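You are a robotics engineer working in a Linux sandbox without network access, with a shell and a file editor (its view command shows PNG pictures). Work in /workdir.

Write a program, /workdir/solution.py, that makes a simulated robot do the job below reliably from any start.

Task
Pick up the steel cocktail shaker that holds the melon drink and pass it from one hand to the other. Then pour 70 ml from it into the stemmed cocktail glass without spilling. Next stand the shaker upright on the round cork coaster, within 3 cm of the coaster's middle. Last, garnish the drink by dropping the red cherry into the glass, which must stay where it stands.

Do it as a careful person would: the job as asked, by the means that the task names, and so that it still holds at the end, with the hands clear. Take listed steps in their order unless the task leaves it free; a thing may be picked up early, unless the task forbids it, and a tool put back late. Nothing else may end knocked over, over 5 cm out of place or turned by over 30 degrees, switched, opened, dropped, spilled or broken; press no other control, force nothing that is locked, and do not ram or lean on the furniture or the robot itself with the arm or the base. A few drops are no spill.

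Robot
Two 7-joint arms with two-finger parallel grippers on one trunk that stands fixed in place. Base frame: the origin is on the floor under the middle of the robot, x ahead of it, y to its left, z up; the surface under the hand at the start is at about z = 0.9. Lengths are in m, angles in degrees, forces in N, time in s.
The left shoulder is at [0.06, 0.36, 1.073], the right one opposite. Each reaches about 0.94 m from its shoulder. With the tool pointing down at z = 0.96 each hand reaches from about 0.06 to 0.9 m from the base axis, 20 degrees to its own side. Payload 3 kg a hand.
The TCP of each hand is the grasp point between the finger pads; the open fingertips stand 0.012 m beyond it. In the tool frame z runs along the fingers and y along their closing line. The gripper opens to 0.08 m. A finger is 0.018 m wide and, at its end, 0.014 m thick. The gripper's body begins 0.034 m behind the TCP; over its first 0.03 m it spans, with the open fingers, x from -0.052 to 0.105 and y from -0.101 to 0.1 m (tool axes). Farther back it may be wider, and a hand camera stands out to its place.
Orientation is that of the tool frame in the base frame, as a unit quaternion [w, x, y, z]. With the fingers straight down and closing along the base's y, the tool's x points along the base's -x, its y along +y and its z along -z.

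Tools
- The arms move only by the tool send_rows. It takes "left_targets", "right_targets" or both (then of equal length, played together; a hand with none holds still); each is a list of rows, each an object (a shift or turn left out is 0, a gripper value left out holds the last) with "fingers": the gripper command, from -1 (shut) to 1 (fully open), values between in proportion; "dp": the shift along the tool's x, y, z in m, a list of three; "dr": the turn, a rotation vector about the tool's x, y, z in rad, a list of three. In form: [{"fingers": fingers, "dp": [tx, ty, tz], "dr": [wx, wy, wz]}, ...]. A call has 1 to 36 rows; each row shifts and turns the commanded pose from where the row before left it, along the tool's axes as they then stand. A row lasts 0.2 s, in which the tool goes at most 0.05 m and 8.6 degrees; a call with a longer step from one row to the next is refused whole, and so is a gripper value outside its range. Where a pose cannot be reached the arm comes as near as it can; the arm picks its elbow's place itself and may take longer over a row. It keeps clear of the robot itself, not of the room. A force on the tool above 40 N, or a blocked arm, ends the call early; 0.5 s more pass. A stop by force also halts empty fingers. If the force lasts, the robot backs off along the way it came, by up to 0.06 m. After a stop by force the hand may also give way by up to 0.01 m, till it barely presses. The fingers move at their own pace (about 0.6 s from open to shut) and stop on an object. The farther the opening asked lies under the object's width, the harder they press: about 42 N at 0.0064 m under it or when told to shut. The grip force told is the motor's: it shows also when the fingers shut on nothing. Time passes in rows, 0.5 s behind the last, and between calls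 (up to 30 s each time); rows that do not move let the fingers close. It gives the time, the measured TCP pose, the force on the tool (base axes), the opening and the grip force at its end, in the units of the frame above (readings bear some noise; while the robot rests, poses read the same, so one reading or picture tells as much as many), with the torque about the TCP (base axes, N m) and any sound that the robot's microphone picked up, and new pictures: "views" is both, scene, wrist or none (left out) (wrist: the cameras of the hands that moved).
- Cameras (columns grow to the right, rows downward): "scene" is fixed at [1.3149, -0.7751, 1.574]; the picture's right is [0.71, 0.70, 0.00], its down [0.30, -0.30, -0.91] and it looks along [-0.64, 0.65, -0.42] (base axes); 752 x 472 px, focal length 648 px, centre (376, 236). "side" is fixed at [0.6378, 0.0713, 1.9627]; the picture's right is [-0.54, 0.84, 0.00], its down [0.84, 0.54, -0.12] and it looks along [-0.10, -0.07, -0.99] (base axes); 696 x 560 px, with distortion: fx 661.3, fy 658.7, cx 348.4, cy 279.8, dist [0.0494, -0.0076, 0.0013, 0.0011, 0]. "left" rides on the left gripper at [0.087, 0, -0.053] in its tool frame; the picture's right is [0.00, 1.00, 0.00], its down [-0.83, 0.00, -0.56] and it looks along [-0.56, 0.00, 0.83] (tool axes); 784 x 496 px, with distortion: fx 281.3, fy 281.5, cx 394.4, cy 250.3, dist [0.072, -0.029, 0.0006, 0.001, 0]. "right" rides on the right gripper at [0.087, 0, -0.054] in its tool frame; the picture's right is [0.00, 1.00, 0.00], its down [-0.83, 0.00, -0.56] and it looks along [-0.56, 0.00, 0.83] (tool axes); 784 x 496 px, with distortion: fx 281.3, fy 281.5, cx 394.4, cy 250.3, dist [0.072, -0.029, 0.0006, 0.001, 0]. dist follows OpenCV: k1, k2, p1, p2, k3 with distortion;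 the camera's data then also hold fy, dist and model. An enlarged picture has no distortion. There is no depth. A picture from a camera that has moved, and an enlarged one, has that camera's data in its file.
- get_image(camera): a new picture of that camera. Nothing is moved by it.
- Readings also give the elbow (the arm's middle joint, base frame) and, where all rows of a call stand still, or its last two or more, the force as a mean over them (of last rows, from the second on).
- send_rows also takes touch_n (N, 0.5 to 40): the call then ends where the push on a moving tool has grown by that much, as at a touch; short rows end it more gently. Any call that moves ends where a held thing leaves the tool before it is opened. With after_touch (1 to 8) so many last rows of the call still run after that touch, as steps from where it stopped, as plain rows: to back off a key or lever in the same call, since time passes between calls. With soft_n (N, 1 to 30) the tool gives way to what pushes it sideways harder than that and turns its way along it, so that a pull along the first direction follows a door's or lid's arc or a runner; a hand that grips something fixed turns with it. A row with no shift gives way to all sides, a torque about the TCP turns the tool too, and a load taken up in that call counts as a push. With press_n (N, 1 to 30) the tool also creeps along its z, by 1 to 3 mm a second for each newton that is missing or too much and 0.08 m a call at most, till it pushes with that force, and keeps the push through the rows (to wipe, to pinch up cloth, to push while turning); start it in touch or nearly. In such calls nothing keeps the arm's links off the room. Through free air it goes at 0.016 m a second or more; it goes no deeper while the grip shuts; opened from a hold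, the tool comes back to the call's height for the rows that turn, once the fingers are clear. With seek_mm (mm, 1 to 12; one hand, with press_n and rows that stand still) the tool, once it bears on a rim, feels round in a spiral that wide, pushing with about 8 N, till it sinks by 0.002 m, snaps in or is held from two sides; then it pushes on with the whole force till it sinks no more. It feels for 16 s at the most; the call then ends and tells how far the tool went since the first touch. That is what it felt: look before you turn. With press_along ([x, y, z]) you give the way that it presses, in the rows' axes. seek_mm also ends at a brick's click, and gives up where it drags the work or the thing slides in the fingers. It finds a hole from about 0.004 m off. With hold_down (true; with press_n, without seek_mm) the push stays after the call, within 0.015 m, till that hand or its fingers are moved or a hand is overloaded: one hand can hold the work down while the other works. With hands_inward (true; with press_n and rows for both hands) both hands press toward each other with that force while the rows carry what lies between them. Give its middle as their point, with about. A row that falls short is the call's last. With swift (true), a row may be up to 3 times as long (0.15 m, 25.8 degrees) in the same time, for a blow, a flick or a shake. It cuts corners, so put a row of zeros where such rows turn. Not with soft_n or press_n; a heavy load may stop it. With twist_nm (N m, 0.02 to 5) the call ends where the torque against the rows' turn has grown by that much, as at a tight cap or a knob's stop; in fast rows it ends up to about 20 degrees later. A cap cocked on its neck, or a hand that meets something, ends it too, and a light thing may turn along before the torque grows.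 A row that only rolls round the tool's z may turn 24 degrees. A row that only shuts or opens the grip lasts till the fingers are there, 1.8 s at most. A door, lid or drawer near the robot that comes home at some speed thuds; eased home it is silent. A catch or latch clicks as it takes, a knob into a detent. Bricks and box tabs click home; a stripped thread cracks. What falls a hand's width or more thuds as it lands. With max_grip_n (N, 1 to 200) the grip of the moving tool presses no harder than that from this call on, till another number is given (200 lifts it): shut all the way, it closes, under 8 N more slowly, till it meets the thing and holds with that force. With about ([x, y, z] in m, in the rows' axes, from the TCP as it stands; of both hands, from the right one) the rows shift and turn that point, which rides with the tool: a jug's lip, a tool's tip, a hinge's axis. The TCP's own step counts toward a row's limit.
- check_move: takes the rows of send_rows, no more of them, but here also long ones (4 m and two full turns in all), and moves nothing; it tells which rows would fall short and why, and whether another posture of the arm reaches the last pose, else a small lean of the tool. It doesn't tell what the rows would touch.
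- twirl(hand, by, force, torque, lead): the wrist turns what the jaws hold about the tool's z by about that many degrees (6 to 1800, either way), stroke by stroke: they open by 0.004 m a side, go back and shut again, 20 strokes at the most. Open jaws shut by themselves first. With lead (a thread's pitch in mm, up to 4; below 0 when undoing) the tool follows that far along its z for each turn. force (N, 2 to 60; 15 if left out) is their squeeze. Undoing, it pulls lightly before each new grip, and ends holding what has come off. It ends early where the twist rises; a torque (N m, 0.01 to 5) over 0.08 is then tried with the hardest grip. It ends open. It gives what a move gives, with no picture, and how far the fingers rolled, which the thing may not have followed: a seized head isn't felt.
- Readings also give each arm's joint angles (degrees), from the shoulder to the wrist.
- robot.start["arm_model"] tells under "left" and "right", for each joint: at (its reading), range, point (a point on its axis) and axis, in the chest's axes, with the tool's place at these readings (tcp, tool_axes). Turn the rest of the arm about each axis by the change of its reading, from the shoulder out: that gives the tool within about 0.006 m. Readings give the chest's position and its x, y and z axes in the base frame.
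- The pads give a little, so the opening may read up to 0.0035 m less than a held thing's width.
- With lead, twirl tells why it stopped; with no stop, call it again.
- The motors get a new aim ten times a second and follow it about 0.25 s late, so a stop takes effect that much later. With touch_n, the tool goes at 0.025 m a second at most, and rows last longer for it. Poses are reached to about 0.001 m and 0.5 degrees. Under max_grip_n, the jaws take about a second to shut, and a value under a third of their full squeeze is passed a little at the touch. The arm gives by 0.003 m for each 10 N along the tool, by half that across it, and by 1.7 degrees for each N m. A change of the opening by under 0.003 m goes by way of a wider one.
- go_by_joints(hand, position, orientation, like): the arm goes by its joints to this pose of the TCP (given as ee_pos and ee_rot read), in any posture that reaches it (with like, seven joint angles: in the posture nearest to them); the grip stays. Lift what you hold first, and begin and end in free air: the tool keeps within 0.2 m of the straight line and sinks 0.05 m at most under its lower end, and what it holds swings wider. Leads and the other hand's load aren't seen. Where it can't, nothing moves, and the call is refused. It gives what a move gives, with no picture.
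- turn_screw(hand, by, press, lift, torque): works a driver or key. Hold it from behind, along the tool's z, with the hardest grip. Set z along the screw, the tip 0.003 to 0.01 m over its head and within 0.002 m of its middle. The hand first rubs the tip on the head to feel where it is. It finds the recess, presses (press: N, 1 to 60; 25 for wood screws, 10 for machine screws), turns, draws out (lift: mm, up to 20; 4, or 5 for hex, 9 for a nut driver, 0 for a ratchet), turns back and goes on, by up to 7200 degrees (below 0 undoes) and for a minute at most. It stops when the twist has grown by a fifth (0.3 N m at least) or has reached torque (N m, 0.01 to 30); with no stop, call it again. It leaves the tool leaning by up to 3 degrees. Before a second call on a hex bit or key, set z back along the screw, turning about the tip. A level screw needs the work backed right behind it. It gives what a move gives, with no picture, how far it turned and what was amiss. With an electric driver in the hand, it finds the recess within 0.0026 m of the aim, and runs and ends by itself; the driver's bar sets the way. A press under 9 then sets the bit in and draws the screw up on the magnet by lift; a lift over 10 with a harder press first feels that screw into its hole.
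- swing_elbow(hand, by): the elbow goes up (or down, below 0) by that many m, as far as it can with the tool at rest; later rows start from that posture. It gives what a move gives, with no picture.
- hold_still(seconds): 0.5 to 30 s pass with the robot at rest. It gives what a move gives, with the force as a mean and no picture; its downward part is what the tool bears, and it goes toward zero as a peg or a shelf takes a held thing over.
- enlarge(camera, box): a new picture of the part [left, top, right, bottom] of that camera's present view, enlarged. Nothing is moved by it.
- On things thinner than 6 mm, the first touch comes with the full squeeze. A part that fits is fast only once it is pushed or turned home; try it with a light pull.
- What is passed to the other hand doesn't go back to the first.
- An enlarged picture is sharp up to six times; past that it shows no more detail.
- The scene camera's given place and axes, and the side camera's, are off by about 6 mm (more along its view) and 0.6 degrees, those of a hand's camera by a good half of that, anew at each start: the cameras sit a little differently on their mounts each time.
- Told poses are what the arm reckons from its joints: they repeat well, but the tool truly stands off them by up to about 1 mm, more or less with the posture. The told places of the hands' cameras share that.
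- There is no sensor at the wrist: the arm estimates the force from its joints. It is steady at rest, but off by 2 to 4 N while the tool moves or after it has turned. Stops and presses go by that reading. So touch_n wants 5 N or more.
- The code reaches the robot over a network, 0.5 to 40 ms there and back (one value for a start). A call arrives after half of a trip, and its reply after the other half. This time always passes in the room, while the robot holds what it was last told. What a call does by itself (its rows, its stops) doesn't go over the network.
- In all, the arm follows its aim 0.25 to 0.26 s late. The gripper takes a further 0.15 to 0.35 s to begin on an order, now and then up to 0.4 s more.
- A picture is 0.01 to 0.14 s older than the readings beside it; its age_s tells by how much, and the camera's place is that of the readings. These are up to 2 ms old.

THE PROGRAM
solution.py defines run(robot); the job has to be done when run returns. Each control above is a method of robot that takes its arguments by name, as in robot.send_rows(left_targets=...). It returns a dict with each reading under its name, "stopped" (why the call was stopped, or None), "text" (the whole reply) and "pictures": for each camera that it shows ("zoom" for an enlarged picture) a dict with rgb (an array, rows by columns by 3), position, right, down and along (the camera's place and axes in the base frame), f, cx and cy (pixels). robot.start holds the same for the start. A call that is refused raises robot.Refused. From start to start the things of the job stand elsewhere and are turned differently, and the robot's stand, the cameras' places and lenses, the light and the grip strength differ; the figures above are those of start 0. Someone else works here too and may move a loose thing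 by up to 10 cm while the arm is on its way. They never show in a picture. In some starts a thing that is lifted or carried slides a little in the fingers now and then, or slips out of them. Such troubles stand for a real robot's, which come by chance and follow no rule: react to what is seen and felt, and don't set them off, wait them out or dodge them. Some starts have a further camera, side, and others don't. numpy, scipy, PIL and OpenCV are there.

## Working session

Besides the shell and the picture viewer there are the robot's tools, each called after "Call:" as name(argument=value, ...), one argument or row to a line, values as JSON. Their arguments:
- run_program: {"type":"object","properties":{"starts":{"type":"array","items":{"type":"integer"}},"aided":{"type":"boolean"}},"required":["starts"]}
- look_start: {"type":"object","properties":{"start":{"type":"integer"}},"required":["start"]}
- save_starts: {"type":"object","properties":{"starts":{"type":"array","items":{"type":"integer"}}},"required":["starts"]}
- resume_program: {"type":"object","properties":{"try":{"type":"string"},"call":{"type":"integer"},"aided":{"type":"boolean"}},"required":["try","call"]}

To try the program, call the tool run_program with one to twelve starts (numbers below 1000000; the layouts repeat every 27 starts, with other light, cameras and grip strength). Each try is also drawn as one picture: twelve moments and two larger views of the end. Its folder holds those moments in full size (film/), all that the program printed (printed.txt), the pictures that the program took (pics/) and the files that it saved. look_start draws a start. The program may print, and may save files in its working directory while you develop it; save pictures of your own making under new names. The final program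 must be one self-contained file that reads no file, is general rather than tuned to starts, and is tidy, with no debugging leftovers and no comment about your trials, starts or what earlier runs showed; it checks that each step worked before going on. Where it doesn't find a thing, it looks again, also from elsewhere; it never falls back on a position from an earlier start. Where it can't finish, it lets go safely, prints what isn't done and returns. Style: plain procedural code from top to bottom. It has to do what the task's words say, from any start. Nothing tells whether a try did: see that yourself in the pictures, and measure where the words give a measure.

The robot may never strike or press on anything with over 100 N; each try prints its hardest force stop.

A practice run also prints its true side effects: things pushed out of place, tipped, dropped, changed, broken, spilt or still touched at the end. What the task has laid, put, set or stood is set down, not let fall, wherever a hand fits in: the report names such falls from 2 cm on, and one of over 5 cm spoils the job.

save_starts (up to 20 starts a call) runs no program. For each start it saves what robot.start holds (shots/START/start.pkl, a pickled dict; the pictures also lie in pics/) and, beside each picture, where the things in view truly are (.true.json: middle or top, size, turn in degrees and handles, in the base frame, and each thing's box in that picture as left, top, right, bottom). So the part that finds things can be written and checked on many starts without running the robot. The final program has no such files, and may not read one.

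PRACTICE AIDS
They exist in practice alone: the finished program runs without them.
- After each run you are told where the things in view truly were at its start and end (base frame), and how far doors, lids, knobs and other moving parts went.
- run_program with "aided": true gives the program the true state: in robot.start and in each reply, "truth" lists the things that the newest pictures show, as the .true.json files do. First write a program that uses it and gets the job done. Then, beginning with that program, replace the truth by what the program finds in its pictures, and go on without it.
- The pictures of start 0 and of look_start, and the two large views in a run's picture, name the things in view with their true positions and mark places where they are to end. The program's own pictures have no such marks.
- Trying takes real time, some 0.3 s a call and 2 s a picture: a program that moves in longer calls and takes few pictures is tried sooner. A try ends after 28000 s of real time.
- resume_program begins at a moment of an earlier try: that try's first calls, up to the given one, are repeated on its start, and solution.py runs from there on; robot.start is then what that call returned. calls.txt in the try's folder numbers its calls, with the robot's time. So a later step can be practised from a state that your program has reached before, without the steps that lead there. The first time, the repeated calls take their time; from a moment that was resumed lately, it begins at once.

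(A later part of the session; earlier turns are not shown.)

```bash
cd /workdir; ls runs/026_start221 runs/026_start221/pics | head -80; cat runs/026_start221/printed.txt; cat runs/026_start221/calls.txt | cut -c1-220
```

```text
runs/026_start221:
calls.txt
film
film.png
pics
printed.txt
solution.py

runs/026_start221/pics:
000_left.json
000_left.png
000_right.json
000_right.png
000_scene.json
000_scene.png
000_side.json
000_side.png
005_left.json
005_left.png
007_left.json
007_left.png
012_left.json
012_left.png
014_left.json
014_left.png
015_left.json
015_left.png
036_left.json
036_left.png
037_scene.json
037_scene.png
038_right.json
038_right.png
039_left.json
039_left.png
040_side.json
040_side.png
043_left.json
043_left.png
046_right.json
046_right.png
Not done: picking up and passing the shaker, pouring, standing the shaker on the coaster, the garnish; the left hand has no clear way to the shaker.
1 6.8 s send_rows
2 14.1 s send_rows
3 14.1 s get_image
4 16.7 s send_rows
5 16.7 s get_image
6 19.4 s send_rows
7 20.5 s send_rows
8 21.8 s send_rows
9 21.8 s get_image
10 23.7 s send_rows
11 23.8 s get_image
12 24.3 s get_image
13 29.1 s send_rows
14 30.2 s send_rows
15 31.7 s send_rows
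16 35.0 s send_rows
17 36.2 s go_by_joints
18 38.0 s send_rows
19 38.7 s go_by_joints
20 40.5 s send_rows
21 41.2 s go_by_joints
22 43.1 s send_rows
23 45.3 s send_rows
24 47.8 s send_rows
25 49.7 s send_rows
26 52.7 s go_by_joints
27 55.0 s send_rows
28 55.0 s get_image
29 59.1 s get_image
30 59.1 s get_image
31 59.1 s get_image
32 59.2 s get_image
33 68.8 s send_rows
34 68.8 s get_image
35 74.7 s send_rows
36 74.7 s get_image
37 78.4 s send_rows
38 80.3 s send_rows
39 83.6 s send_rows
40 85.3 s send_rows
41 87.4 s send_rows
```

```bash
cd /workdir; cat src/g_steps.py
```

```text
# ---------------------------------------------------------------- picking the shaker up and passing it on

def barrel_grip(azimuth):
    """The left hand's pose on the barrel, in the shaker's frame. From far aside it stops short of the block."""
    R = tool_axes(azimuth, 3)
    return BARREL_GRIP_H * UP - (0.002 if abs(azimuth) < 40 else 0.005) * R[:, 2], R


def block_grip():
    """The right hand's pose on the block, in the shaker's frame."""
    return np.array([0.046, 0, BLOCK_GRIP_H]), tool_axes(180, 5)


def carried(w, shaker_pose):
    """The holding hand's pose that puts the shaker at a pose."""
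    return chain(shaker_pose, inverse(w.hold))


def upright(pose, z):
    return at_height(pose[0], z), turn(UP, bearing(pose[1][:, 0]))


def stand_clear(w, hand):
    """Draw an empty hand back and up, toward its own side."""
    here = tool_pose(w, hand)
    side = LEFT if hand == "left" else -LEFT
    free = present_balls(w, hand), obstacles_for(w, hand)
    shifts = list(product((0.1, 0.05, 0), (0.15, 0.08, 0), (0.12, 0.05, 0)))
    paths = [[((shifted(here, up, back)[0] + out * side, here[1]), *free)] for back, up, out in shifts]
    best = best_of(rehearse(w.arms[hand], [posture(w, hand)] * len(paths), paths), -2 * np.sum(shifts, axis=1))
    if best is not None:
        send_path(w, hand, [paths[best][0][0]])


def meeting_poses(w):
    """Poses of the shaker at which the right hand can take it, each with a cost."""
    poses = [(np.array([x, y, CARRY_Z]), turn(UP, spin))
             for x, y, spin in product((0.5, 0.58), (0.1, 0.0, -0.12), (-90, -75, -60, -45, -30))]
    free = riding_balls(), obstacles_for(w, "right", but=("arm", "shaker"))
    paths = [[(shifted(chain(pose, block_grip()), back=back), *free) for back in (0.1, 0)] for pose in poses]
    grades = rehearse(w.arms["right"], [posture(w, "right")] * len(paths), paths)
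    return [(pose, 1 - np.sqrt(grade) + abs(pose[0][1]) / 2 + abs(bearing(pose[1][:, 0]) + 70) / 400)
            for pose, grade in zip(poses, grades) if grade > 0]


def ready_right_hand(w):
    """Turn the right hand toward the left one, well away from the things."""
    free = riding_balls(), obstacles_for(w, "right")
    paths = [[((np.array([0.5, y, 1.28]), tool_axes(100, 4)), *free)] for y in (-0.3, -0.36)]
    approach(w, "right", paths, [0, 0.05], "its waiting place")


def line_up_on_barrel(w):
    """Bring the open left hand just before the barrel, following the shaker if it is moved. Returns the grip."""
    meetings = meeting_poses(w)
    for _ in range(5):
        shaker, empty = w.things["shaker"], riding_balls()
        everything, others = obstacles_for(w, "left"), obstacles_for(w, "left", but=("shaker",))
        standing = obstacles_for(w, "left", but=("arm", "shaker"))
        grips, paths, costs = [], [], []
        for azimuth, (meeting, cost) in product((-42, -38, -30, -20, -10, 10, 20, 30, 38, 42), meetings):
            grip = barrel_grip(azimuth)
            pose, passing, loaded = chain(shaker, grip), chain(meeting, grip), riding_balls(hold=inverse(grip))
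            grips.append(grip)
            paths.append([(shifted(pose, 0.12, 0.1), empty, everything), (shifted(pose, 0, 0.07), empty, others),
                          (pose, empty, others), (shifted(pose, CARRY_Z - TABLE), loaded, others),
                          (passing, loaded, standing), (shifted(passing, back=0.1), empty, standing)])
            costs.append(cost + abs(azimuth + 20) / 500 + max(abs(azimuth) - 30, 0) / 30)
        grip = grips[approach(w, "left", paths, costs, "the shaker")]
        pic = picture(w, "left")
        shift = spot(w, "shaker", [pic])
        spot(w, "glass", [pic])
        if shift is None:
            search(w, "shaker")
        elif shift < 0.02 and gap(shaker, w.things["shaker"])[1] < 12:
            move(w, "left", [shifted(chain(w.things["shaker"], grip), back=0.07)])
            shift = spot(w, "shaker", [picture(w, "left")])
            if shift is not None and shift < 0.012:
                return grip
            move(w, "left", [shifted(tool_pose(w, "left"), 0.1, 0.08)])
    raise Setback("the left hand could not be lined up on the shaker")


def let_go_of_shaker(w, hand, level=TABLE):
    """Open the hand on the shaker, which stands or is in the other hand, and draw it back."""
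    set_fingers(w, hand, 0.08 if hand == "left" else 0.07)
    if w.holder == hand:
        w.things["shaker"], w.holder = upright(held_shaker(w), level), None
    send_path(w, hand, [shifted(tool_pose(w, hand), back=0.075)], step=0.015)


def lower_shaker(w, level):
    """Lower the shaker, upright, until it stands on what lies at this level."""
    hand, shaker = w.holder, held_shaker(w)
    if shaker[0][2] > level + 0.012 or tilt_of(shaker[1]) > 4:
        send_path(w, hand, [carried(w, upright(shaker, level + 0.008))], step=0.005, touch_n=12)
    send_path(w, hand, [carried(w, upright(shaker, level - 0.008))], step=0.001, touch_n=6)


def lift_shaker(w, pose, slack):
    """Lift the left hand from its pose on the barrel, in stages. If the shaker slides in the fingers, put it back."""
    for height, step, slide in ((0.03, 0.008, 0.003), (0.06, 0.008, 0.008), (CARRY_Z - TABLE, 0.02, 0.025)):
        send_path(w, "left", [shifted(pose, height)], step=step)
        if not holds_shaker(w, "left"):
            return False
        if not measure_hold(w, ["left"]):
            send_path(w, "left", [pose], step=0.005, touch_n=6)
            return False
        if inverse(w.hold)[0][2] > BARREL_GRIP_H + slide + slack:
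            measure_hold(w, ["left"])
            lower_shaker(w, TABLE)
            return False
    return True


def pick_up_shaker(w):
    ready_right_hand(w)
    for slack in (0, 0.002, 0.004, 0.006, 0.008, 0.008):
        grip = line_up_on_barrel(w)
        pose = chain(w.things["shaker"], grip)
        if send_path(w, "left", [shifted(pose, back=0.05), pose], step=0.01) is None:
            set_fingers(w, "left", 2 * BARREL_R - 0.015)
        if holds_shaker(w, "left"):
            w.holder, w.hold, w.origins["shaker"] = "left", inverse(grip), w.things.pop("shaker")[0]
            if lift_shaker(w, pose, slack):
                return
        let_go_of_shaker(w, "left")
    raise Setback("the shaker did not stay in the left hand")


def take_by_block(w, shaker):
    """Grip the shaker's block with the right hand, from just before it. Returns whether that worked."""
    pose = chain(shaker, block_grip())
    if send_path(w, "right", [shifted(pose, back=0.045), pose], step=0.01) is None:
        set_fingers(w, "right", 0)
        if holds_shaker(w, "right"):
            w.holder, w.hold = "right", inverse(block_grip())
            w.things.pop("shaker", None)
            return True
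    let_go_of_shaker(w, "right")
    return False


def pass_shaker(w):
    move(w, "left", [carried(w, upright(held_shaker(w), CARRY_Z))], step=0.01, degrees=3)
    meetings, others = meeting_poses(w), obstacles_for(w, "left")
    paths = [[(carried(w, meeting), present_balls(w, "left"), others),
              (shifted(carried(w, meeting), back=0.1), riding_balls(), others)] for meeting, _ in meetings]
    meeting = meetings[choose(w, "left", paths, [cost for _, cost in meetings], "the right hand")][0]
    move(w, "left", [carried(w, meeting)], step=0.025, degrees=5)
    set_fingers(w, "right", 0.066)
    for _ in range(4):
        check_hold(w)
        if tilt_of(held_shaker(w)[1]) > 4:
            move(w, "left", [carried(w, meeting)], step=0.01, degrees=3)
        move(w, "right", [shifted(chain(held_shaker(w), block_grip()), back=0.08)])
        before = held_shaker(w)
        steady = measure_hold(w, HANDS) and gap(before, held_shaker(w))[1] < 8
        if steady and take_by_block(w, held_shaker(w)):
            let_go_of_shaker(w, "left")
            return
    raise Setback("the right hand did not get hold of the shaker's block")


def fetch_shaker(w):
    """Get the shaker from wherever it is into the right hand, by way of the left."""
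    if w.holder is None:
        if "shaker" not in w.things:
            set_fingers(w, "left", 0.08)
            search(w, "shaker")
        pick_up_shaker(w)
    pass_shaker(w)


# ---------------------------------------------------------------- pouring

def pouring_pose(glass, azimuth, tilt):
    """The shaker's pose when it leans toward the azimuth with its lip just over the glass."""
    out, t = heading(azimuth), np.radians(max(tilt, 1))
    R = turn(np.cross(UP, out), tilt) @ turn(UP, azimuth - LIP_AZIMUTH)
    lift = max(min(0.17 * np.cos(t), 0.045 / np.tan(t)), 0.17 * np.cos(t) * np.clip((60 - tilt) / 30, 0, 1), 0)
    lip = glass + (0.023 + lift) * UP - 0.008 * out
    return lip - R @ (RIM_R * heading(LIP_AZIMUTH) + SHAKER_H * UP), R


def beside_glass(glass, azimuth):
    position, R = pouring_pose(glass, azimuth, 0)
    return at_height(position, CARRY_Z) - 0.07 * heading(azimuth), R


def line_up_on_glass(w):
    """Bring the shaker beside the glass and the left camera opposite it. Returns the azimuth of the pour."""
    for _ in range(5):
        stand_clear(w, "left")
        check_hold(w)
        glass = w.things["glass"][0]
        everything, standing = obstacles_for(w, "right"), obstacles_for(w, "right", but=("arm",))
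        azimuths = (125, 115, 135, 105, 145, 95, 85)
        paths = [[(carried(w, beside_glass(glass, azimuth)), present_balls(w, "right"), everything)]
                 + [(carried(w, pouring_pose(glass, azimuth, tilt)), riding_balls(0.042), standing)
                    for tilt in (0, 30, 60, 80, 98)] for azimuth in azimuths]
        azimuth = azimuths[choose(w, "right", paths, [abs(a - 125) / 300 for a in azimuths], "the glass")]
        move(w, "right", [carried(w, beside_glass(glass, azimuth))], step=0.025, degrees=5)
        swept = [as_obstacles(placed(pouring_pose(glass, azimuth, tilt), SHAKER_BALLS)) for tilt in (45, 65, 80, 95)]
        views = list(product(azimuth - 180 + np.arange(-60, 61, 15), (35, 42), (0.25, 0.3, 0.38)))
        costs = [abs(side - azimuth + 185) / 100 + (elevation - 35) / 100 + 2 * far for side, elevation, far in views]
        take_view(w, "left", glass - 0.02 * UP, views, costs, np.vstack([obstacles_for(w, "left")] + swept), ("glass",))
        shift = spot(w, "glass", [picture(w, "left")])
        if shift is None:
            search(w, "glass")
        elif shift < 0.015:
            return azimuth
    raise Setback("the shaker could not be lined up on the glass")


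def tip_shaker(w, aim, azimuth, tilts):
    """Tip the shaker about its lip through the tilts; a repeated one is a pause. Returns the hand's new aim."""
    steps = [np.linspace(old, new, 2 + int(abs(new - old) / 4))[1:] for old, new in zip(tilts, tilts[1:])]
    poses = [carried(w, pouring_pose(w.things["glass"][0], azimuth, tilt)) for tilt in np.hstack([tilts[0], *steps])]
    move(w, "right", poses, step=0.02, start=aim)
    return poses[-1]


def swing_in_hand(w):
    """By how many degrees the shaker has turned in the fingers; a slide too small to be sure of is not noted."""
    before = w.hold
    for both_cameras in (False, True):
        w.hold = before
        check_hold(w, both_cameras)
        distance, angle = gap(inverse(before), inverse(w.hold))
        if distance < 0.004 and angle < 2:
            w.hold = before
            return 0
    return angle


def pour(w):
    """Pour in ever smaller dashes, and read the level in the glass after each one."""
    azimuth = line_up_on_glass(w)
    box = box_around(picture(w, "left"), w.things["glass"][0] - 0.015 * UP, 0.07)
    poured = drink_in_glass(w, box)
    check_hold(w, both_cameras=True)
    w.tilt = max(w.tilt - 6, 58)
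    rest = w.tilt - 3
    try:
        aim = tip_shaker(w, None, azimuth, [0, rest])
        for _ in range(80):
            if poured > POUR_ML - 1.5 or w.tilt > 102:
                break
            swing = swing_in_hand(w)
            rest, w.tilt = rest - swing, w.tilt - swing
            aim = tip_shaker(w, aim, azimuth, [rest, w.tilt - 1.5] + [w.tilt] * 6 + [w.tilt - 1.5] + [w.tilt - 3] * 4)
            rest, before, poured = w.tilt - 3, poured, settled_drink(w, box)
            gained, wanted = max(poured - before, 0), max((POUR_ML - poured) / 2, 2.5)
            w.tilt += np.clip((wanted - 0.5 * gained) / ML_PER_DEGREE, -1 if gained > 0.5 else 0.35, 2.5)
    finally:
        if w.holder:
            tip_shaker(w, None, azimuth, [min(rest, tilt_of(held_shaker(w)[1])), 0])
            move(w, "right", [carried(w, beside_glass(w.things["glass"][0], azimuth))], step=0.02)
    poured = settled_drink(w, box)
    if poured < POUR_ML - 3:
        raise Setback(f"only {poured:.0f} ml are in the glass")
    print(f"The glass holds {poured:.0f} ml.")


# ---------------------------------------------------------------- standing the shaker down

def standing_pose(place, R):
    """The shaker's pose that has a place between the barrel's middle and that of its whole base."""
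    return place - 0.008 * R[:, 0], R


def bring_shaker_over(w, place):
    """Carry the shaker to 5 cm over a place, turned so that the hand can leave it there."""
    hand = w.holder
    check_hold(w)
    lifted = carried(w, upright(held_shaker(w), max(held_shaker(w)[0][2], CARRY_Z)))
    obstacles = obstacles_for(w, hand)
    loaded, empty = (present_balls(w, hand), obstacles), (riding_balls(), obstacles)
    paths, costs = [], []
    for higher, spin in product((0, 0.06), range(0, 360, 10)):
        pose = carried(w, standing_pose(place, turn(UP, spin)))
        paths.append([(shifted(lifted, higher), *loaded), (shifted(pose, CARRY_Z - place[2] + higher), *loaded),
                      (shifted(pose, 0.05), *loaded), (pose, *loaded),
                      (shifted(pose, 0, 0.08), *empty), (shifted(pose, 0.15, 0.1), *empty)])
        costs.append(abs(bearing(pose[1][:, 2]) - (25 if hand == "right" else -25)) / 200 + higher)
    path = paths[choose(w, hand, paths, costs, "set the shaker down")]
    move(w, hand, [leg[0] for leg in path[:3]], step=0.025, degrees=5)


def touch_down(w, place):
    """Bring the shaker from just over a place down onto it, and keep hold of it."""
    check_hold(w, both_cameras=True)
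    pose = standing_pose(place, upright(held_shaker(w), 0)[1])
    move(w, w.holder, [carried(w, shifted(pose, 0.03))], step=0.01, degrees=3)
    lower_shaker(w, place[2])


def line_up_on_coaster(w):
    """Bring the shaker over the coaster and the left camera beside it, following the coaster if it is moved."""
    for _ in range(5):
        coaster = w.things["coaster"][0]
        bring_shaker_over(w, coaster)
        views = list(product(np.arange(-105, 16, 15), (30, 45), (0.3, 0.4, 0.5)))
        take_view(w, "left", coaster, views, [far / 2 for _, _, far in views], obstacles_for(w, "left"), ("shaker",))
        shift = spot(w, "coaster", [picture(w, camera) for camera in w.cameras if camera != "right"])
        if shift is not None and shift < 0.015:
            return
        stand_clear(w, "left")
        if shift is None:
            move(w, "right", [shifted(tool_pose(w, "right"), 0.15)], step=0.025)
            search(w, "coaster")
    raise Setback("the shaker could not be lined up on the coaster")


def is_on_coaster(shaker, pics):
    """Whether the shaker is upright and a picture shows the coaster's edge close around its foot."""
    foot = chain(shaker, (0.008 * AHEAD, np.eye(3)))[0]
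    finds = [find_coaster(pic, hole=0.04, least=0.2) for pic in pics]
    return tilt_of(shaker[1]) < 6 and any(found and apart(found[0], foot) < 0.018 for found in finds)


def stays_on_coaster(w):
    """Whether the hands' cameras show the shaker standing where it was let go, on the coaster."""
    pics = [picture(w, hand) for hand in HANDS]
    modes = [shift_mode(AHEAD, 0.005), shift_mode(LEFT, 0.005), turn_mode(UP, 5)]
    halved = [shrunk(pic, 2) for pic in pics]
    pose, support = fit_outline(halved, shaker_outline, w.things["shaker"], modes, searches=2, trust=0.1)
    if support < 0.3:
        return False
    w.things["shaker"] = pose
    return is_on_coaster(pose, pics)


def stand_shaker_on_coaster(w):
    """On the coaster's edge the shaker would topple, so look at its foot before letting go."""
    for _ in range(4):
        line_up_on_coaster(w)
        touch_down(w, w.things["coaster"][0])
        check_hold(w, both_cameras=True)
        if is_on_coaster(held_shaker(w), [picture(w, camera) for camera in w.cameras]):
            break
    let_go_of_shaker(w, "right", COASTER_TOP)
    if not stays_on_coaster(w):
        print("Not done: the shaker is not seen standing at the coaster's middle.")
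    for hand in HANDS:
        stand_clear(w, hand)


# ---------------------------------------------------------------- the cherry

def cherry_grip(cherry, azimuth, pitch):
    return at_height(cherry, TABLE + (0.0145 if pitch == 90 else 0.0175)), tool_axes(azimuth, pitch)


def turning_cost(w, hand, pose):
    return gap(tool_pose(w, hand), pose)[1] / 1000


def ways_to_cherry(w, hand):
    """Paths that take the cherry in each of the grips, and their costs."""
    free = riding_balls(0.05), obstacles_for(w, hand, but=("cherry",))
    paths, costs = [], []
    for azimuth, pitch in CHERRY_GRIPS:
        pose = cherry_grip(w.things["cherry"][0], azimuth, pitch)
        before = shifted(pose, back=0.05)
        paths.append([(end, *free) for end in (shifted(pose, 0.15, 0.05), before, pose, before, shifted(before, 0.15))])
        costs.append(abs(90 - pitch) / 200 + turning_cost(w, hand, pose))
    return paths, costs


def drop_pose(glass, azimuth, pitch):
    """The hand's pose over the bowl. Nearly level fingers, for a far glass, stop short of its middle."""
    height, short = 0.01 + 0.035 * np.cos(np.radians(pitch)), 0.02 if pitch < 20 else 0
    return glass + height * UP - short * heading(azimuth), tool_axes(azimuth, pitch)


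def ways_to_glass(w, hand):
    """Paths that bring the cherry just over the glass in each of the drops, and their costs."""
    balls, obstacles = riding_balls(0.04), obstacles_for(w, hand, but=("cherry",))
    poses = [drop_pose(w.things["glass"][0], *drop) for drop in CHERRY_DROPS]
    paths = [[(shifted(pose, 0.03, 0.05), balls, obstacles), (pose, HAND_BALLS, obstacles)] for pose in poses]
    return paths, [turning_cost(w, hand, pose) + (75 - pitch) / 400 for pose, (_, pitch) in zip(poses, CHERRY_DROPS)]


def worth_for_cherry(w, hand):
    plans = [plan_approach(w, hand, *ways(w, hand)) for ways in (ways_to_cherry, ways_to_glass)]
    return min(plan[0] if plan else -np.inf for plan in plans)


def line_up_on_cherry(w):
    """Bring the hand that suits best just before the cherry, following it if it is moved. Returns hand and pose."""
    for _ in range(6):
        worth = worth_for_cherry(w, "left")
        hand = "left" if worth > 0.7 or worth >= worth_for_cherry(w, "right") else "right"
        set_fingers(w, hand, 0.05)
        grip = CHERRY_GRIPS[approach(w, hand, *ways_to_cherry(w, hand), "the cherry")]
        shift = spot(w, "cherry", [picture(w, hand)])
        if shift is None or shift < 0.02:
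            move(w, hand, [shifted(cherry_grip(w.things["cherry"][0], *grip), back=0.05)], step=0.025)
            shift = spot(w, "cherry", [picture(w, hand)])
            if shift is not None and shift < 0.012:
                return hand, cherry_grip(w.things["cherry"][0], *grip)
            move(w, hand, [shifted(tool_pose(w, hand), 0.15)])
        stand_clear(w, hand)
        if shift is None:
            search(w, "cherry")
    raise Setback("no hand could be lined up on the cherry")


def holds_cherry(w, hand):
    return 0.012 < width(w, hand) < 0.028


def pick_up_cherry(w):
    """Returns the hand that now holds the cherry well over the bar top, or None."""
    hand, pose = line_up_on_cherry(w)
    send_path(w, hand, [shifted(pose, back=0.03), pose], step=0.008)
    set_fingers(w, hand, 0, max_grip_n=15)
    w.origins["cherry"], before = pose, shifted(pose, back=0.05)
    send_path(w, hand, [before], step=0.015)
    if not holds_cherry(w, hand):
        set_fingers(w, hand, 0.05)
    send_path(w, hand, [shifted(before, 0.15)], step=0.02)
    return hand if holds_cherry(w, hand) else None


def drop_cherry(w, hand):
    """Carry the cherry over the glass and let it fall. Returns whether it left the fingers over the bowl."""
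    for _ in range(4):
        try:
            drop = CHERRY_DROPS[approach(w, hand, *ways_to_glass(w, hand), "the glass")]
        except Setback:
            if holds_cherry(w, hand):
                raise
        if not holds_cherry(w, hand):
            break
        shift = spot(w, "glass", [picture(w, hand)])
        if shift is None:
            search(w, "glass")
        elif shift < 0.015:
            pose = drop_pose(w.things["glass"][0], *drop)
            send_path(w, hand, [shifted(pose, 0.03, 0.05)], step=0.015)
            if send_path(w, hand, [pose], step=0.015) is None or not holds_cherry(w, hand):
                break
    else:
        raise Setback("the cherry could not be lined up on the glass")
    over_bowl = apart(tool_pose(w, hand)[0], w.things["glass"][0]) < 0.03
    set_fingers(w, hand, 0.04)
    send_path(w, hand, [shifted(tool_pose(w, hand), 0.03, 0.05)], step=0.02)
    stand_clear(w, hand)
    return over_bowl


def garnish(w):
    for _ in range(5):
        hand = next((hand for hand in HANDS if holds_cherry(w, hand)), None) or pick_up_cherry(w)
        if hand and drop_cherry(w, hand):
            if spot(w, "cherry", [picture(w, camera) for camera in w.cameras]) is None:
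                return
        else:
            search(w, "cherry")
    raise Setback("the cherry did not get into the glass")


# ---------------------------------------------------------------- the whole job

def attempt(w, step):
    """Do a step. After a setback, draw the empty hands back and take it up again."""
    for tries_left in (2, 1, 0):
        try:
            return step(w)
        except (Setback, w.robot.Refused):
            if not tries_left:
                raise
        for hand in HANDS:
            if hand != w.holder:
                stand_clear(w, hand)


def put_things_down(w):
    """Put what the hands still hold back on the bar top."""
    if w.holder:
        places = [w.origins["shaker"]] + ([w.things["coaster"][0]] if w.holder == "right" else [])
        for place in places[::-1] + [at_height(held_shaker(w)[0], TABLE)]:
            try:
                bring_shaker_over(w, place)
            except Setback:
                continue
            touch_down(w, place)
            let_go_of_shaker(w, w.holder, place[2])
            break
    for hand in HANDS:
        if holds_cherry(w, hand):
            pose, free = w.origins["cherry"], (riding_balls(0.05), obstacles_for(w, hand, but=("cherry",)))
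            ends = shifted(pose, 0.15, 0.05), shifted(pose, back=0.05), pose
            approach(w, hand, [[(end, *free) for end in ends]], [0], "put the cherry back")
            move(w, hand, ends, step=0.015)
            set_fingers(w, hand, 0.05)
            move(w, hand, ends[::-1], step=0.015)
        if hand != w.holder:
            stand_clear(w, hand)


def run(robot):
    w = SimpleNamespace(robot=robot, now=robot.start, cameras=list(robot.start["pictures"]),
                        arms={hand: read_arm(robot.start, hand) for hand in HANDS},
                        offsets={hand: np.zeros(3) for hand in HANDS}, things={}, origins={},
                        holder=None, hold=None, tilt=0)
    survey(w)
    steps = [("finding the things", find_the_rest),
             ("picking up and passing the shaker", fetch_shaker),
             ("pouring", pour),
             ("standing the shaker on the coaster", stand_shaker_on_coaster),
             ("the garnish", garnish)]
    for k, (_, step) in enumerate(steps):
        try:
            attempt(w, step)
        except (Setback, robot.Refused) as trouble:
            print(f"Not done: {', '.join(name for name, _ in steps[k:])}; {trouble}.")
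            try:
                put_things_down(w)
            except (Setback, robot.Refused) as more_trouble:
                print(f"What the hands hold could not be put down: {more_trouble}.")
            return
```

View /workdir/runs/026_start221/film.png

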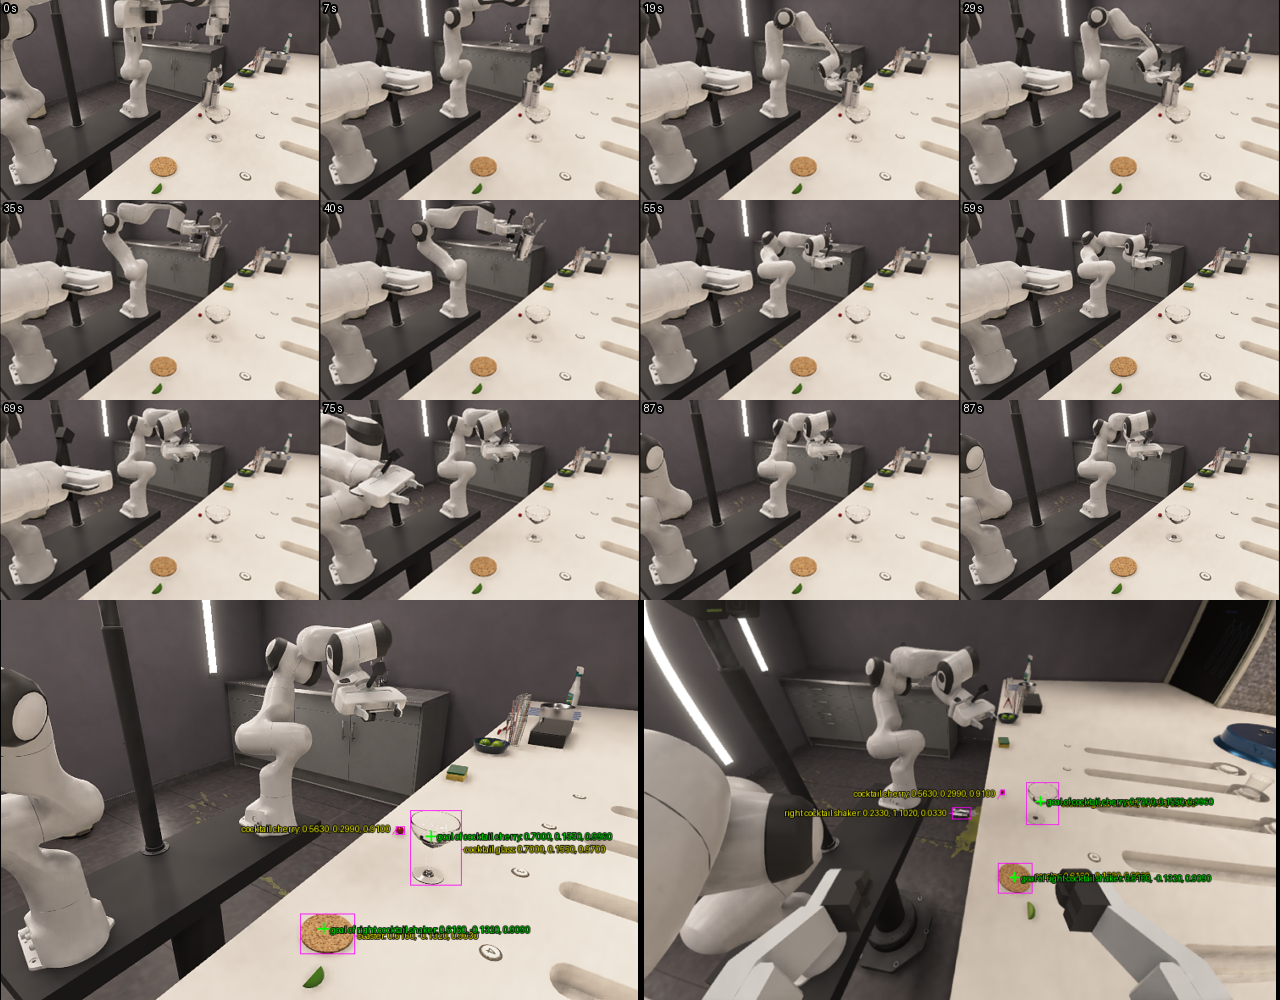

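```bash
cd /workdir; cat mos.py; python3 mos.py tmp/m.png 3 520 runs/026_start221/pics/00{5,7}_left.png runs/026_start221/pics/01{2,4,5}_left.png runs/026_start221/pics/036_left.png; ls runs/026_start221/film
```

```text
import sys,cv2,numpy as np
out=sys.argv[1];cols=int(sys.argv[2]);w=int(sys.argv[3]);fs=sys.argv[4:]
ims=[]
for f in fs:
    im=cv2.imread(f);h=int(w*0.64);s=min(w/im.shape[1],h/im.shape[0])
    im=cv2.resize(im,None,fx=s,fy=s,interpolation=cv2.INTER_AREA if s<1 else cv2.INTER_CUBIC)
    c=np.zeros((h,w,3),np.uint8);c[:im.shape[0],:im.shape[1]]=im[:h,:w]
    cv2.putText(c,'/'.join(f.split('/')[-3:]).replace('/pics','')[-34:],(3,14),0,0.45,(0,0,255),1);ims.append(c)
while len(ims)%cols: ims.append(ims[0]*0)
cv2.imwrite(out,np.vstack([np.hstack(ims[i:i+cols]) for i in range(0,len(ims),cols)]))
00_0s.png
01_7s.png
02_19s.png
03_29s.png
04_35s.png
05_40s.png
06_55s.png
07_59s.png
08_69s.png
09_75s.png
10_87s.png
11_87s.png
```

```bash
cd /workdir; python3 mos.py tmp/m.png 3 520 runs/026_start221/film/0{3,4,5}_*.png runs/026_start221/pics/01{2,4,5}_left.png; cat src/d_moves.py
```

```text
# ---------------------------------------------------------------- moving

def tool_pose(w, hand):
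    return np.array(w.now[hand + "_ee_pos"]), Rotation.from_quat(np.roll(w.now[hand + "_ee_rot"], -1)).as_matrix()


def posture(w, hand):
    return np.radians(w.now[hand + "_joint angles"])


def width(w, hand):
    return w.now[hand + "_grip_width"]


def other(hand):
    return HANDS[hand == "left"]


def set_fingers(w, hand, opening, **options):
    w.now = w.robot.send_rows(**{hand + "_targets": [{"fingers": opening / 0.04 - 1}]}, **options)


def send_path(w, hand, poses, step=0.035, degrees=7, start=None, **options):
    """Move along straight lines through the poses. Returns why the hand did not arrive, or None."""
    here, rows = start or tool_pose(w, hand), []
    for pose in between(here, poses, step, degrees):
        shift, spin = chain(inverse(here), pose)
        rows.append({"dp": shift.tolist(), "dr": rotation_vector(spin).tolist()})
        here = pose
    for k in range(0, len(rows), 36):
        w.now = w.robot.send_rows(**{hand + "_targets": rows[k:k + 36]}, **options)
        if w.now["stopped"] or "out of reach" in w.now["text"]:
            break
    distance, angle = gap(tool_pose(w, hand), poses[-1])
    return w.now["stopped"] or ("it fell short" if distance > 0.01 or angle > 5 else None)


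def move(w, hand, poses, **options):
    hindrance = send_path(w, hand, poses, **options)
    if hindrance:
        raise Setback(f"the {hand} hand did not get there ({hindrance})")


def riding_balls(opening=0.08, hold=None):
    """Balls for the hand and, given its pose in the tool frame, the shaker."""
    return np.vstack([HAND_BALLS, finger_balls(opening)] + ([placed(hold, SHAKER_BALLS)] if hold else []))


def present_balls(w, hand):
    return riding_balls(width(w, hand), w.hold if w.holder == hand else None)


def obstacles_for(w, hand, but=()):
    """The other arm with its load and the things on the bar top, but for those named."""
    rows, beside = [BEYOND_WORK_AREA], other(hand)
    if "arm" not in but:
        riding = riding_balls(width(w, beside)) if "shaker" in but else present_balls(w, beside)
        rows += list(as_obstacles(arm_balls(w.arms[beside], posture(w, beside)[None], riding[None])[0]))
    for name, pose in w.things.items():
        if name not in but:
            rows += [[*(pose[0] + pose[1] @ [x, y, 0])[:2], radius, TABLE + bottom, TABLE + top, 0]
                     for x, y, radius, bottom, top in DRUMS[name]]
    return np.array(rows)


def best_of(grades, costs):
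    """The index of the best path that can be done, or None."""
    worth = np.where(grades > 0, np.sqrt(grades) - costs, -np.inf)
    return int(np.argmax(worth)) if grades.max() > 0 else None


def choose(w, hand, paths, costs, purpose):
    """The index of the best of the paths from where the arm stands."""
    best = best_of(rehearse(w.arms[hand], [posture(w, hand)] * len(paths), paths), np.array(costs))
    if best is None:
        raise Setback(f"the {hand} hand has no clear way to {purpose}")
    return best


def overhead(arm, pose):
    """A pose high over the things: above the given one, or as much nearer to the shoulder as the reach demands."""
    top = at_height(pose[0], max(pose[0][2], CLEAR_Z))
    wrist = top - 0.21 * pose[1][:, 2] - arm["points"][0]
    too_far = np.hypot(*wrist[:2]) - np.sqrt(max(0.68 ** 2 - wrist[2] ** 2, 0.09))
    return top - max(too_far, 0) * unit(at_height(wrist, 0)), pose[1]


def swing_is_clear(arm, start, end, riding, obstacles):
    """Whether the arm stays well clear of everything when its joints go evenly from one posture to another."""
    balls = arm_balls(arm, np.linspace(start, end, 16), np.tile(riding, (16, 1, 1)))
    return clearance(balls, obstacles).min() > 0.04 and (balls[..., 2] - balls[..., 3]).min() > TABLE + 0.05


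def plan_approach(w, hand, paths, costs):
    """The best way onto one of the paths: straight, over the top, or over the top in another posture.

    Returns its worth, the path's index, the poses on the way and the other posture; or None.
    """
    arm, here, q = w.arms[hand], tool_pose(w, hand), posture(w, hand)
    free = present_balls(w, hand), obstacles_for(w, hand)
    over, tops = overhead(arm, here), [overhead(arm, path[0][0]) for path in paths]

    def graded(ways):
        grades = rehearse(arm, [q if new is None else new for _, _, new, _ in ways],
                          [[(pose, *free) for pose in lead] + paths[k] for k, lead, new, _ in ways])
        extra = np.array([costs[k] + cost for k, _, _, cost in ways])
        best = best_of(grades, extra)
        return [] if best is None else [(np.sqrt(grades[best]) - extra[best], *ways[best][:3])]

    plans = graded([(k, [here, here], None, 0.0) for k in range(len(paths))]
                   + [(k, [over, top], None, 0.05) for k, top in enumerate(tops)])
    good_enough = plans and plans[0][0] > 0.7 - min(costs)
    if not good_enough and w.holder is None and rehearse(arm, [q], [[(over, *free)]])[0] > 0:
        lifted = solve_joints(arm, q[None], over[0][None], over[1][None], 12, 0)[0][0]
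        known, ways = {}, []
        for k, top in enumerate(tops):
            key = top[0].tobytes() + top[1].tobytes()
            if key not in known:
                known[key] = [new for new in postures_at(arm, top) if swing_is_clear(arm, lifted, new, *free)]
            ways += [(k, [top], new, 0.15) for new in known[key]]
        plans += graded(ways) if ways else []
    return max(plans, key=lambda plan: plan[0], default=None)


def approach(w, hand, paths, costs, purpose):
    """Bring the hand to the first pose of the best of the paths and return that path's index."""
    for _ in range(3):
        plan = plan_approach(w, hand, paths, costs)
        if plan is None:
            break
        _, k, lead, new_posture = plan
        if new_posture is None:
            move(w, hand, lead + [paths[k][0][0]])
            return k
        move(w, hand, [overhead(w.arms[hand], tool_pose(w, hand))])
        w.now = w.robot.go_by_joints(hand=hand, position=lead[0][0].tolist(), like=np.degrees(new_posture).tolist(),
                                     orientation=np.roll(Rotation.from_matrix(lead[0][1]).as_quat(), 1).tolist())
    raise Setback(f"the {hand} hand has no clear way to {purpose}")
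```

View /workdir/tmp/m.png

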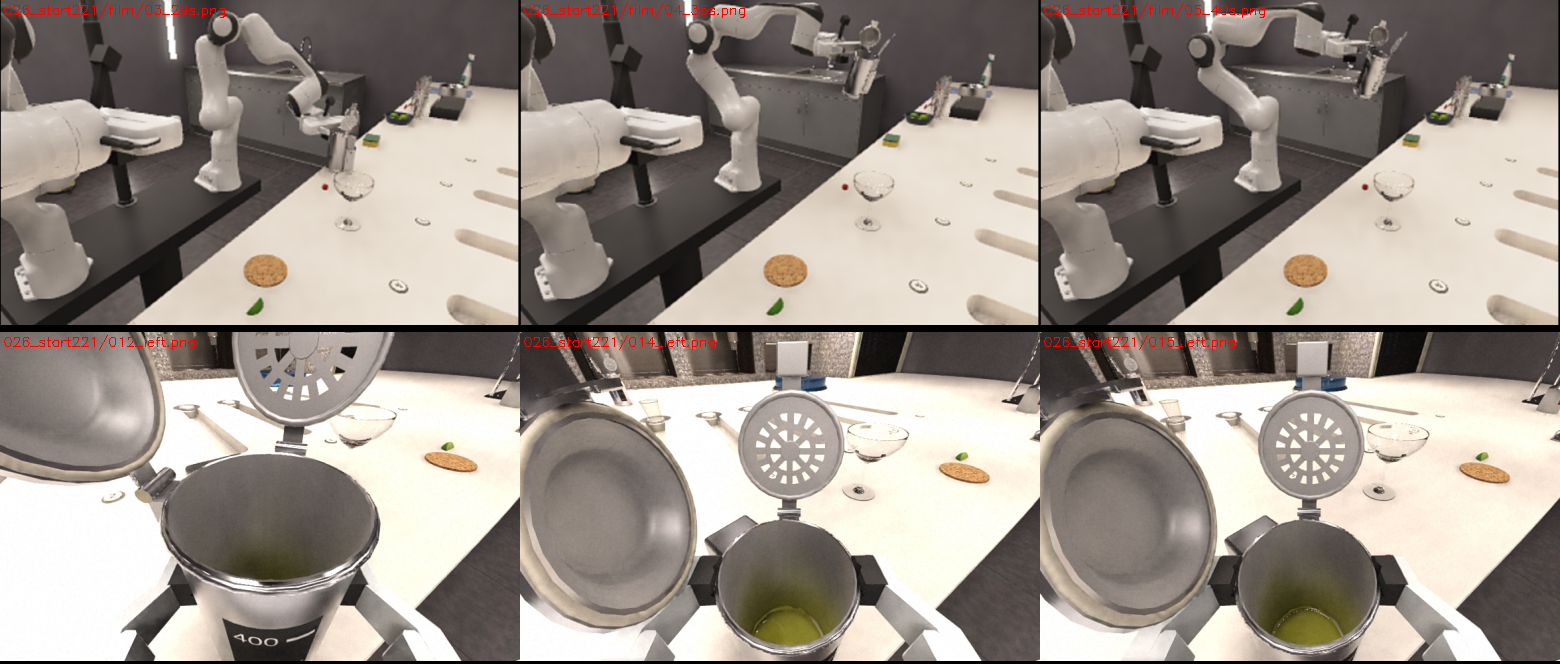

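```bash
cd /workdir; cat src/e_look.py
```

```text
# ---------------------------------------------------------------- looking

def corrected(w, camera, pic):
    """The picture with its camera's name and, for a hand's camera, its truer place."""
    pic = dict(pic, camera=camera)
    if camera in HANDS:
        pic["position"] = pic["position"] + tool_pose(w, camera)[1] @ w.offsets[camera]
    return pic


def picture(w, camera):
    return corrected(w, camera, w.robot.get_image(camera=camera)["pictures"][camera])


def facing(pics, point):
    """The pictures that show this point, those of the hands if there are any."""
    showing = [pic for pic in pics if (point - pic["position"]) @ pic["along"] > 0.03
               and in_picture(pic, project(pic, point), 15)]
    return [pic for pic in showing if pic["camera"] in HANDS] or showing


def best_fit(pics, guesses, outline_from, modes, height, strength):
    """The best supported fit of any guess to any one picture."""
    fits = []
    for guess in guesses:
        for pic in facing(pics, at_height(guess[0], height)):
            distance = np.linalg.norm(guess[0] - pic["position"])
            pose, support = fit_outline([pic], outline_from, guess, modes, strength=strength)
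            fits.append((support - 0.3 * distance, support, pose))
    return max(fits, key=lambda fit: fit[0], default=(0, 0, None))[1:]


def spot_shaker(w, pics):
    known = w.things.get("shaker")
    modes = [shift_mode(AHEAD, 0.01), shift_mode(LEFT, 0.01), turn_mode(UP, 20)]
    places = [place for place, _ in search_shaker(pics)[:2]]
    for spin in (0, 60, -60, 120, -120, 180):
        R = turn(UP, spin) @ (known[1] if known else np.eye(3))
        guesses = [(place, R) for place in places + ([known[0]] if known else [])]
        support, pose = best_fit(pics, guesses, shaker_outline, modes, TABLE + 0.12, edge_strength)
        if support > 0.45:
            return pose
    return None


def spot_glass(w, pics):
    places = [place for place, _ in search_glass(pics)[:2]] + ([w.things["glass"][0]] if "glass" in w.things else [])
    support, pose = best_fit(pics, [(at_height(place, GLASS_TOP), np.eye(3)) for place in places], glass_outline,
                             [shift_mode(AHEAD, 0.01), shift_mode(LEFT, 0.01)], GLASS_TOP, line_strength)
    return pose if support > 0.55 else None


def best_find(pics, find):
    """The find of the picture that shows the thing best, hands' cameras and near ones first."""
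    finds = [(found, pic) for found, pic in zip(map(find, pics), pics) if found]
    worth = [fit - 0.4 * np.linalg.norm(place - pic["position"]) + 0.15 * (pic["camera"] in HANDS)
             for (place, fit), pic in finds]
    return (finds[int(np.argmax(worth))][0][0], np.eye(3)) if finds else None


def spot_coaster(w, pics):
    return best_find(pics, find_coaster)


def spot_cherry(w, pics):
    return best_find(pics, find_cherry)


SPOTTERS = {"shaker": spot_shaker, "glass": spot_glass, "coaster": spot_coaster, "cherry": spot_cherry}


def spot(w, name, pics):
    """Note where the pictures show a thing. Returns how far it is from where it was, or None if unseen."""
    pose = SPOTTERS[name](w, pics)
    if pose is None:
        return None
    shift = apart(pose[0], w.things.get(name, pose)[0])
    w.things[name] = pose
    return shift


def view_pose(target, azimuth, elevation, distance):
    """The tool pose that aims the hand's camera at the target, looking along the azimuth."""
    R = tool_axes(azimuth, elevation - CAMERA_DIP)
    return target - distance * tool_axes(azimuth, elevation)[:, 2] - R @ CAMERA_AT, R


def take_view(w, hand, target, views, costs, obstacles, but=()):
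    """Aim the hand's camera at the target from the best of the views (azimuth, elevation, distance)."""
    paths, kept = [], []
    for view, cost in zip(views, costs):
        pose = view_pose(target, *view)
        line = np.c_[np.linspace(target, pose[0] + pose[1] @ CAMERA_AT, 12), np.full(12, 0.01)]
        hidden = np.clip(1 - clearance(line, obstacles_for(w, hand, but)) / 0.04, 0, 1)
        paths.append([(pose, present_balls(w, hand), obstacles)])
        kept.append(cost + 0.5 * hidden)
    return views[approach(w, hand, paths, kept, "a place to look from")]


def search(w, name):
    """Find a thing anew: with all cameras as they stand, then from other places over the bar top."""
    if spot(w, name, [picture(w, camera) for camera in w.cameras]) is not None:
        return
    for y, hand in ((0.15, "left"), (-0.15, "right"), (0.45, "left"), (-0.4, "right"), (-0.1, "left")):
        if hand == w.holder:
            continue
        views = list(product((-60, -30, 0, 30, 60), (55, 75), (0.5,)))
        costs = [abs(azimuth) / 600 for azimuth, _, _ in views]
        try:
            take_view(w, hand, np.array([0.7, y, TABLE]), views, costs, obstacles_for(w, hand))
        except Setback:
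            continue
        if spot(w, name, [picture(w, hand)]) is not None:
            return
    raise Setback(f"the {name} is not to be seen")


def survey(w):
    """Learn from the first pictures how the hands' cameras sit and where the things are."""
    for hand in HANDS:
        offset = pad_offset(w.robot.start["pictures"][hand], tool_pose(w, hand))
        if offset is not None:
            w.offsets[hand] = offset
    pics = [corrected(w, camera, pic) for camera, pic in w.robot.start["pictures"].items()]
    for name in SPOTTERS:
        spot(w, name, pics)


def find_the_rest(w):
    for name in SPOTTERS:
        if name not in w.things:
            search(w, name)


def holds_shaker(w, hand):
    """Whether the opening fits the barrel, for the left hand, or the block, for the right."""
    least, most = (0.06, 0.072) if hand == "left" else (0.03, 0.047)
    return least < width(w, hand) < most


def held_shaker(w):
    return chain(tool_pose(w, w.holder), w.hold)


def measure_hold(w, cameras):
    """Update the shaker's pose in the hand, where it can slide and swing between the pads. Returns if it was seen."""
    tcp, R = inverse(w.hold)
    modes = [shift_mode(R[:, 0], 0.012), shift_mode(R[:, 1], 0.0015), shift_mode(R[:, 2], 0.004),
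             turn_mode(R[:, 1], 8, tcp), turn_mode(UP, 3 if w.holder == "left" else 0.5)]
    pics = [shrunk(picture(w, camera), 2) for camera in cameras]
    pose, support = fit_outline(pics, shaker_outline, held_shaker(w), modes, searches=4, trust=0.1)
    if support > 0.4:
        w.hold = chain(inverse(tool_pose(w, w.holder)), pose)
    return support > 0.4


def check_hold(w, both_cameras=False):
    """Make sure that the shaker is still in the hand, and note how it lies there now."""
    if w.holder is None or not holds_shaker(w, w.holder):
        w.holder = None
        raise Setback("the shaker has slipped out of the hand")
    if not (both_cameras and measure_hold(w, HANDS)):
        measure_hold(w, [w.holder])
```

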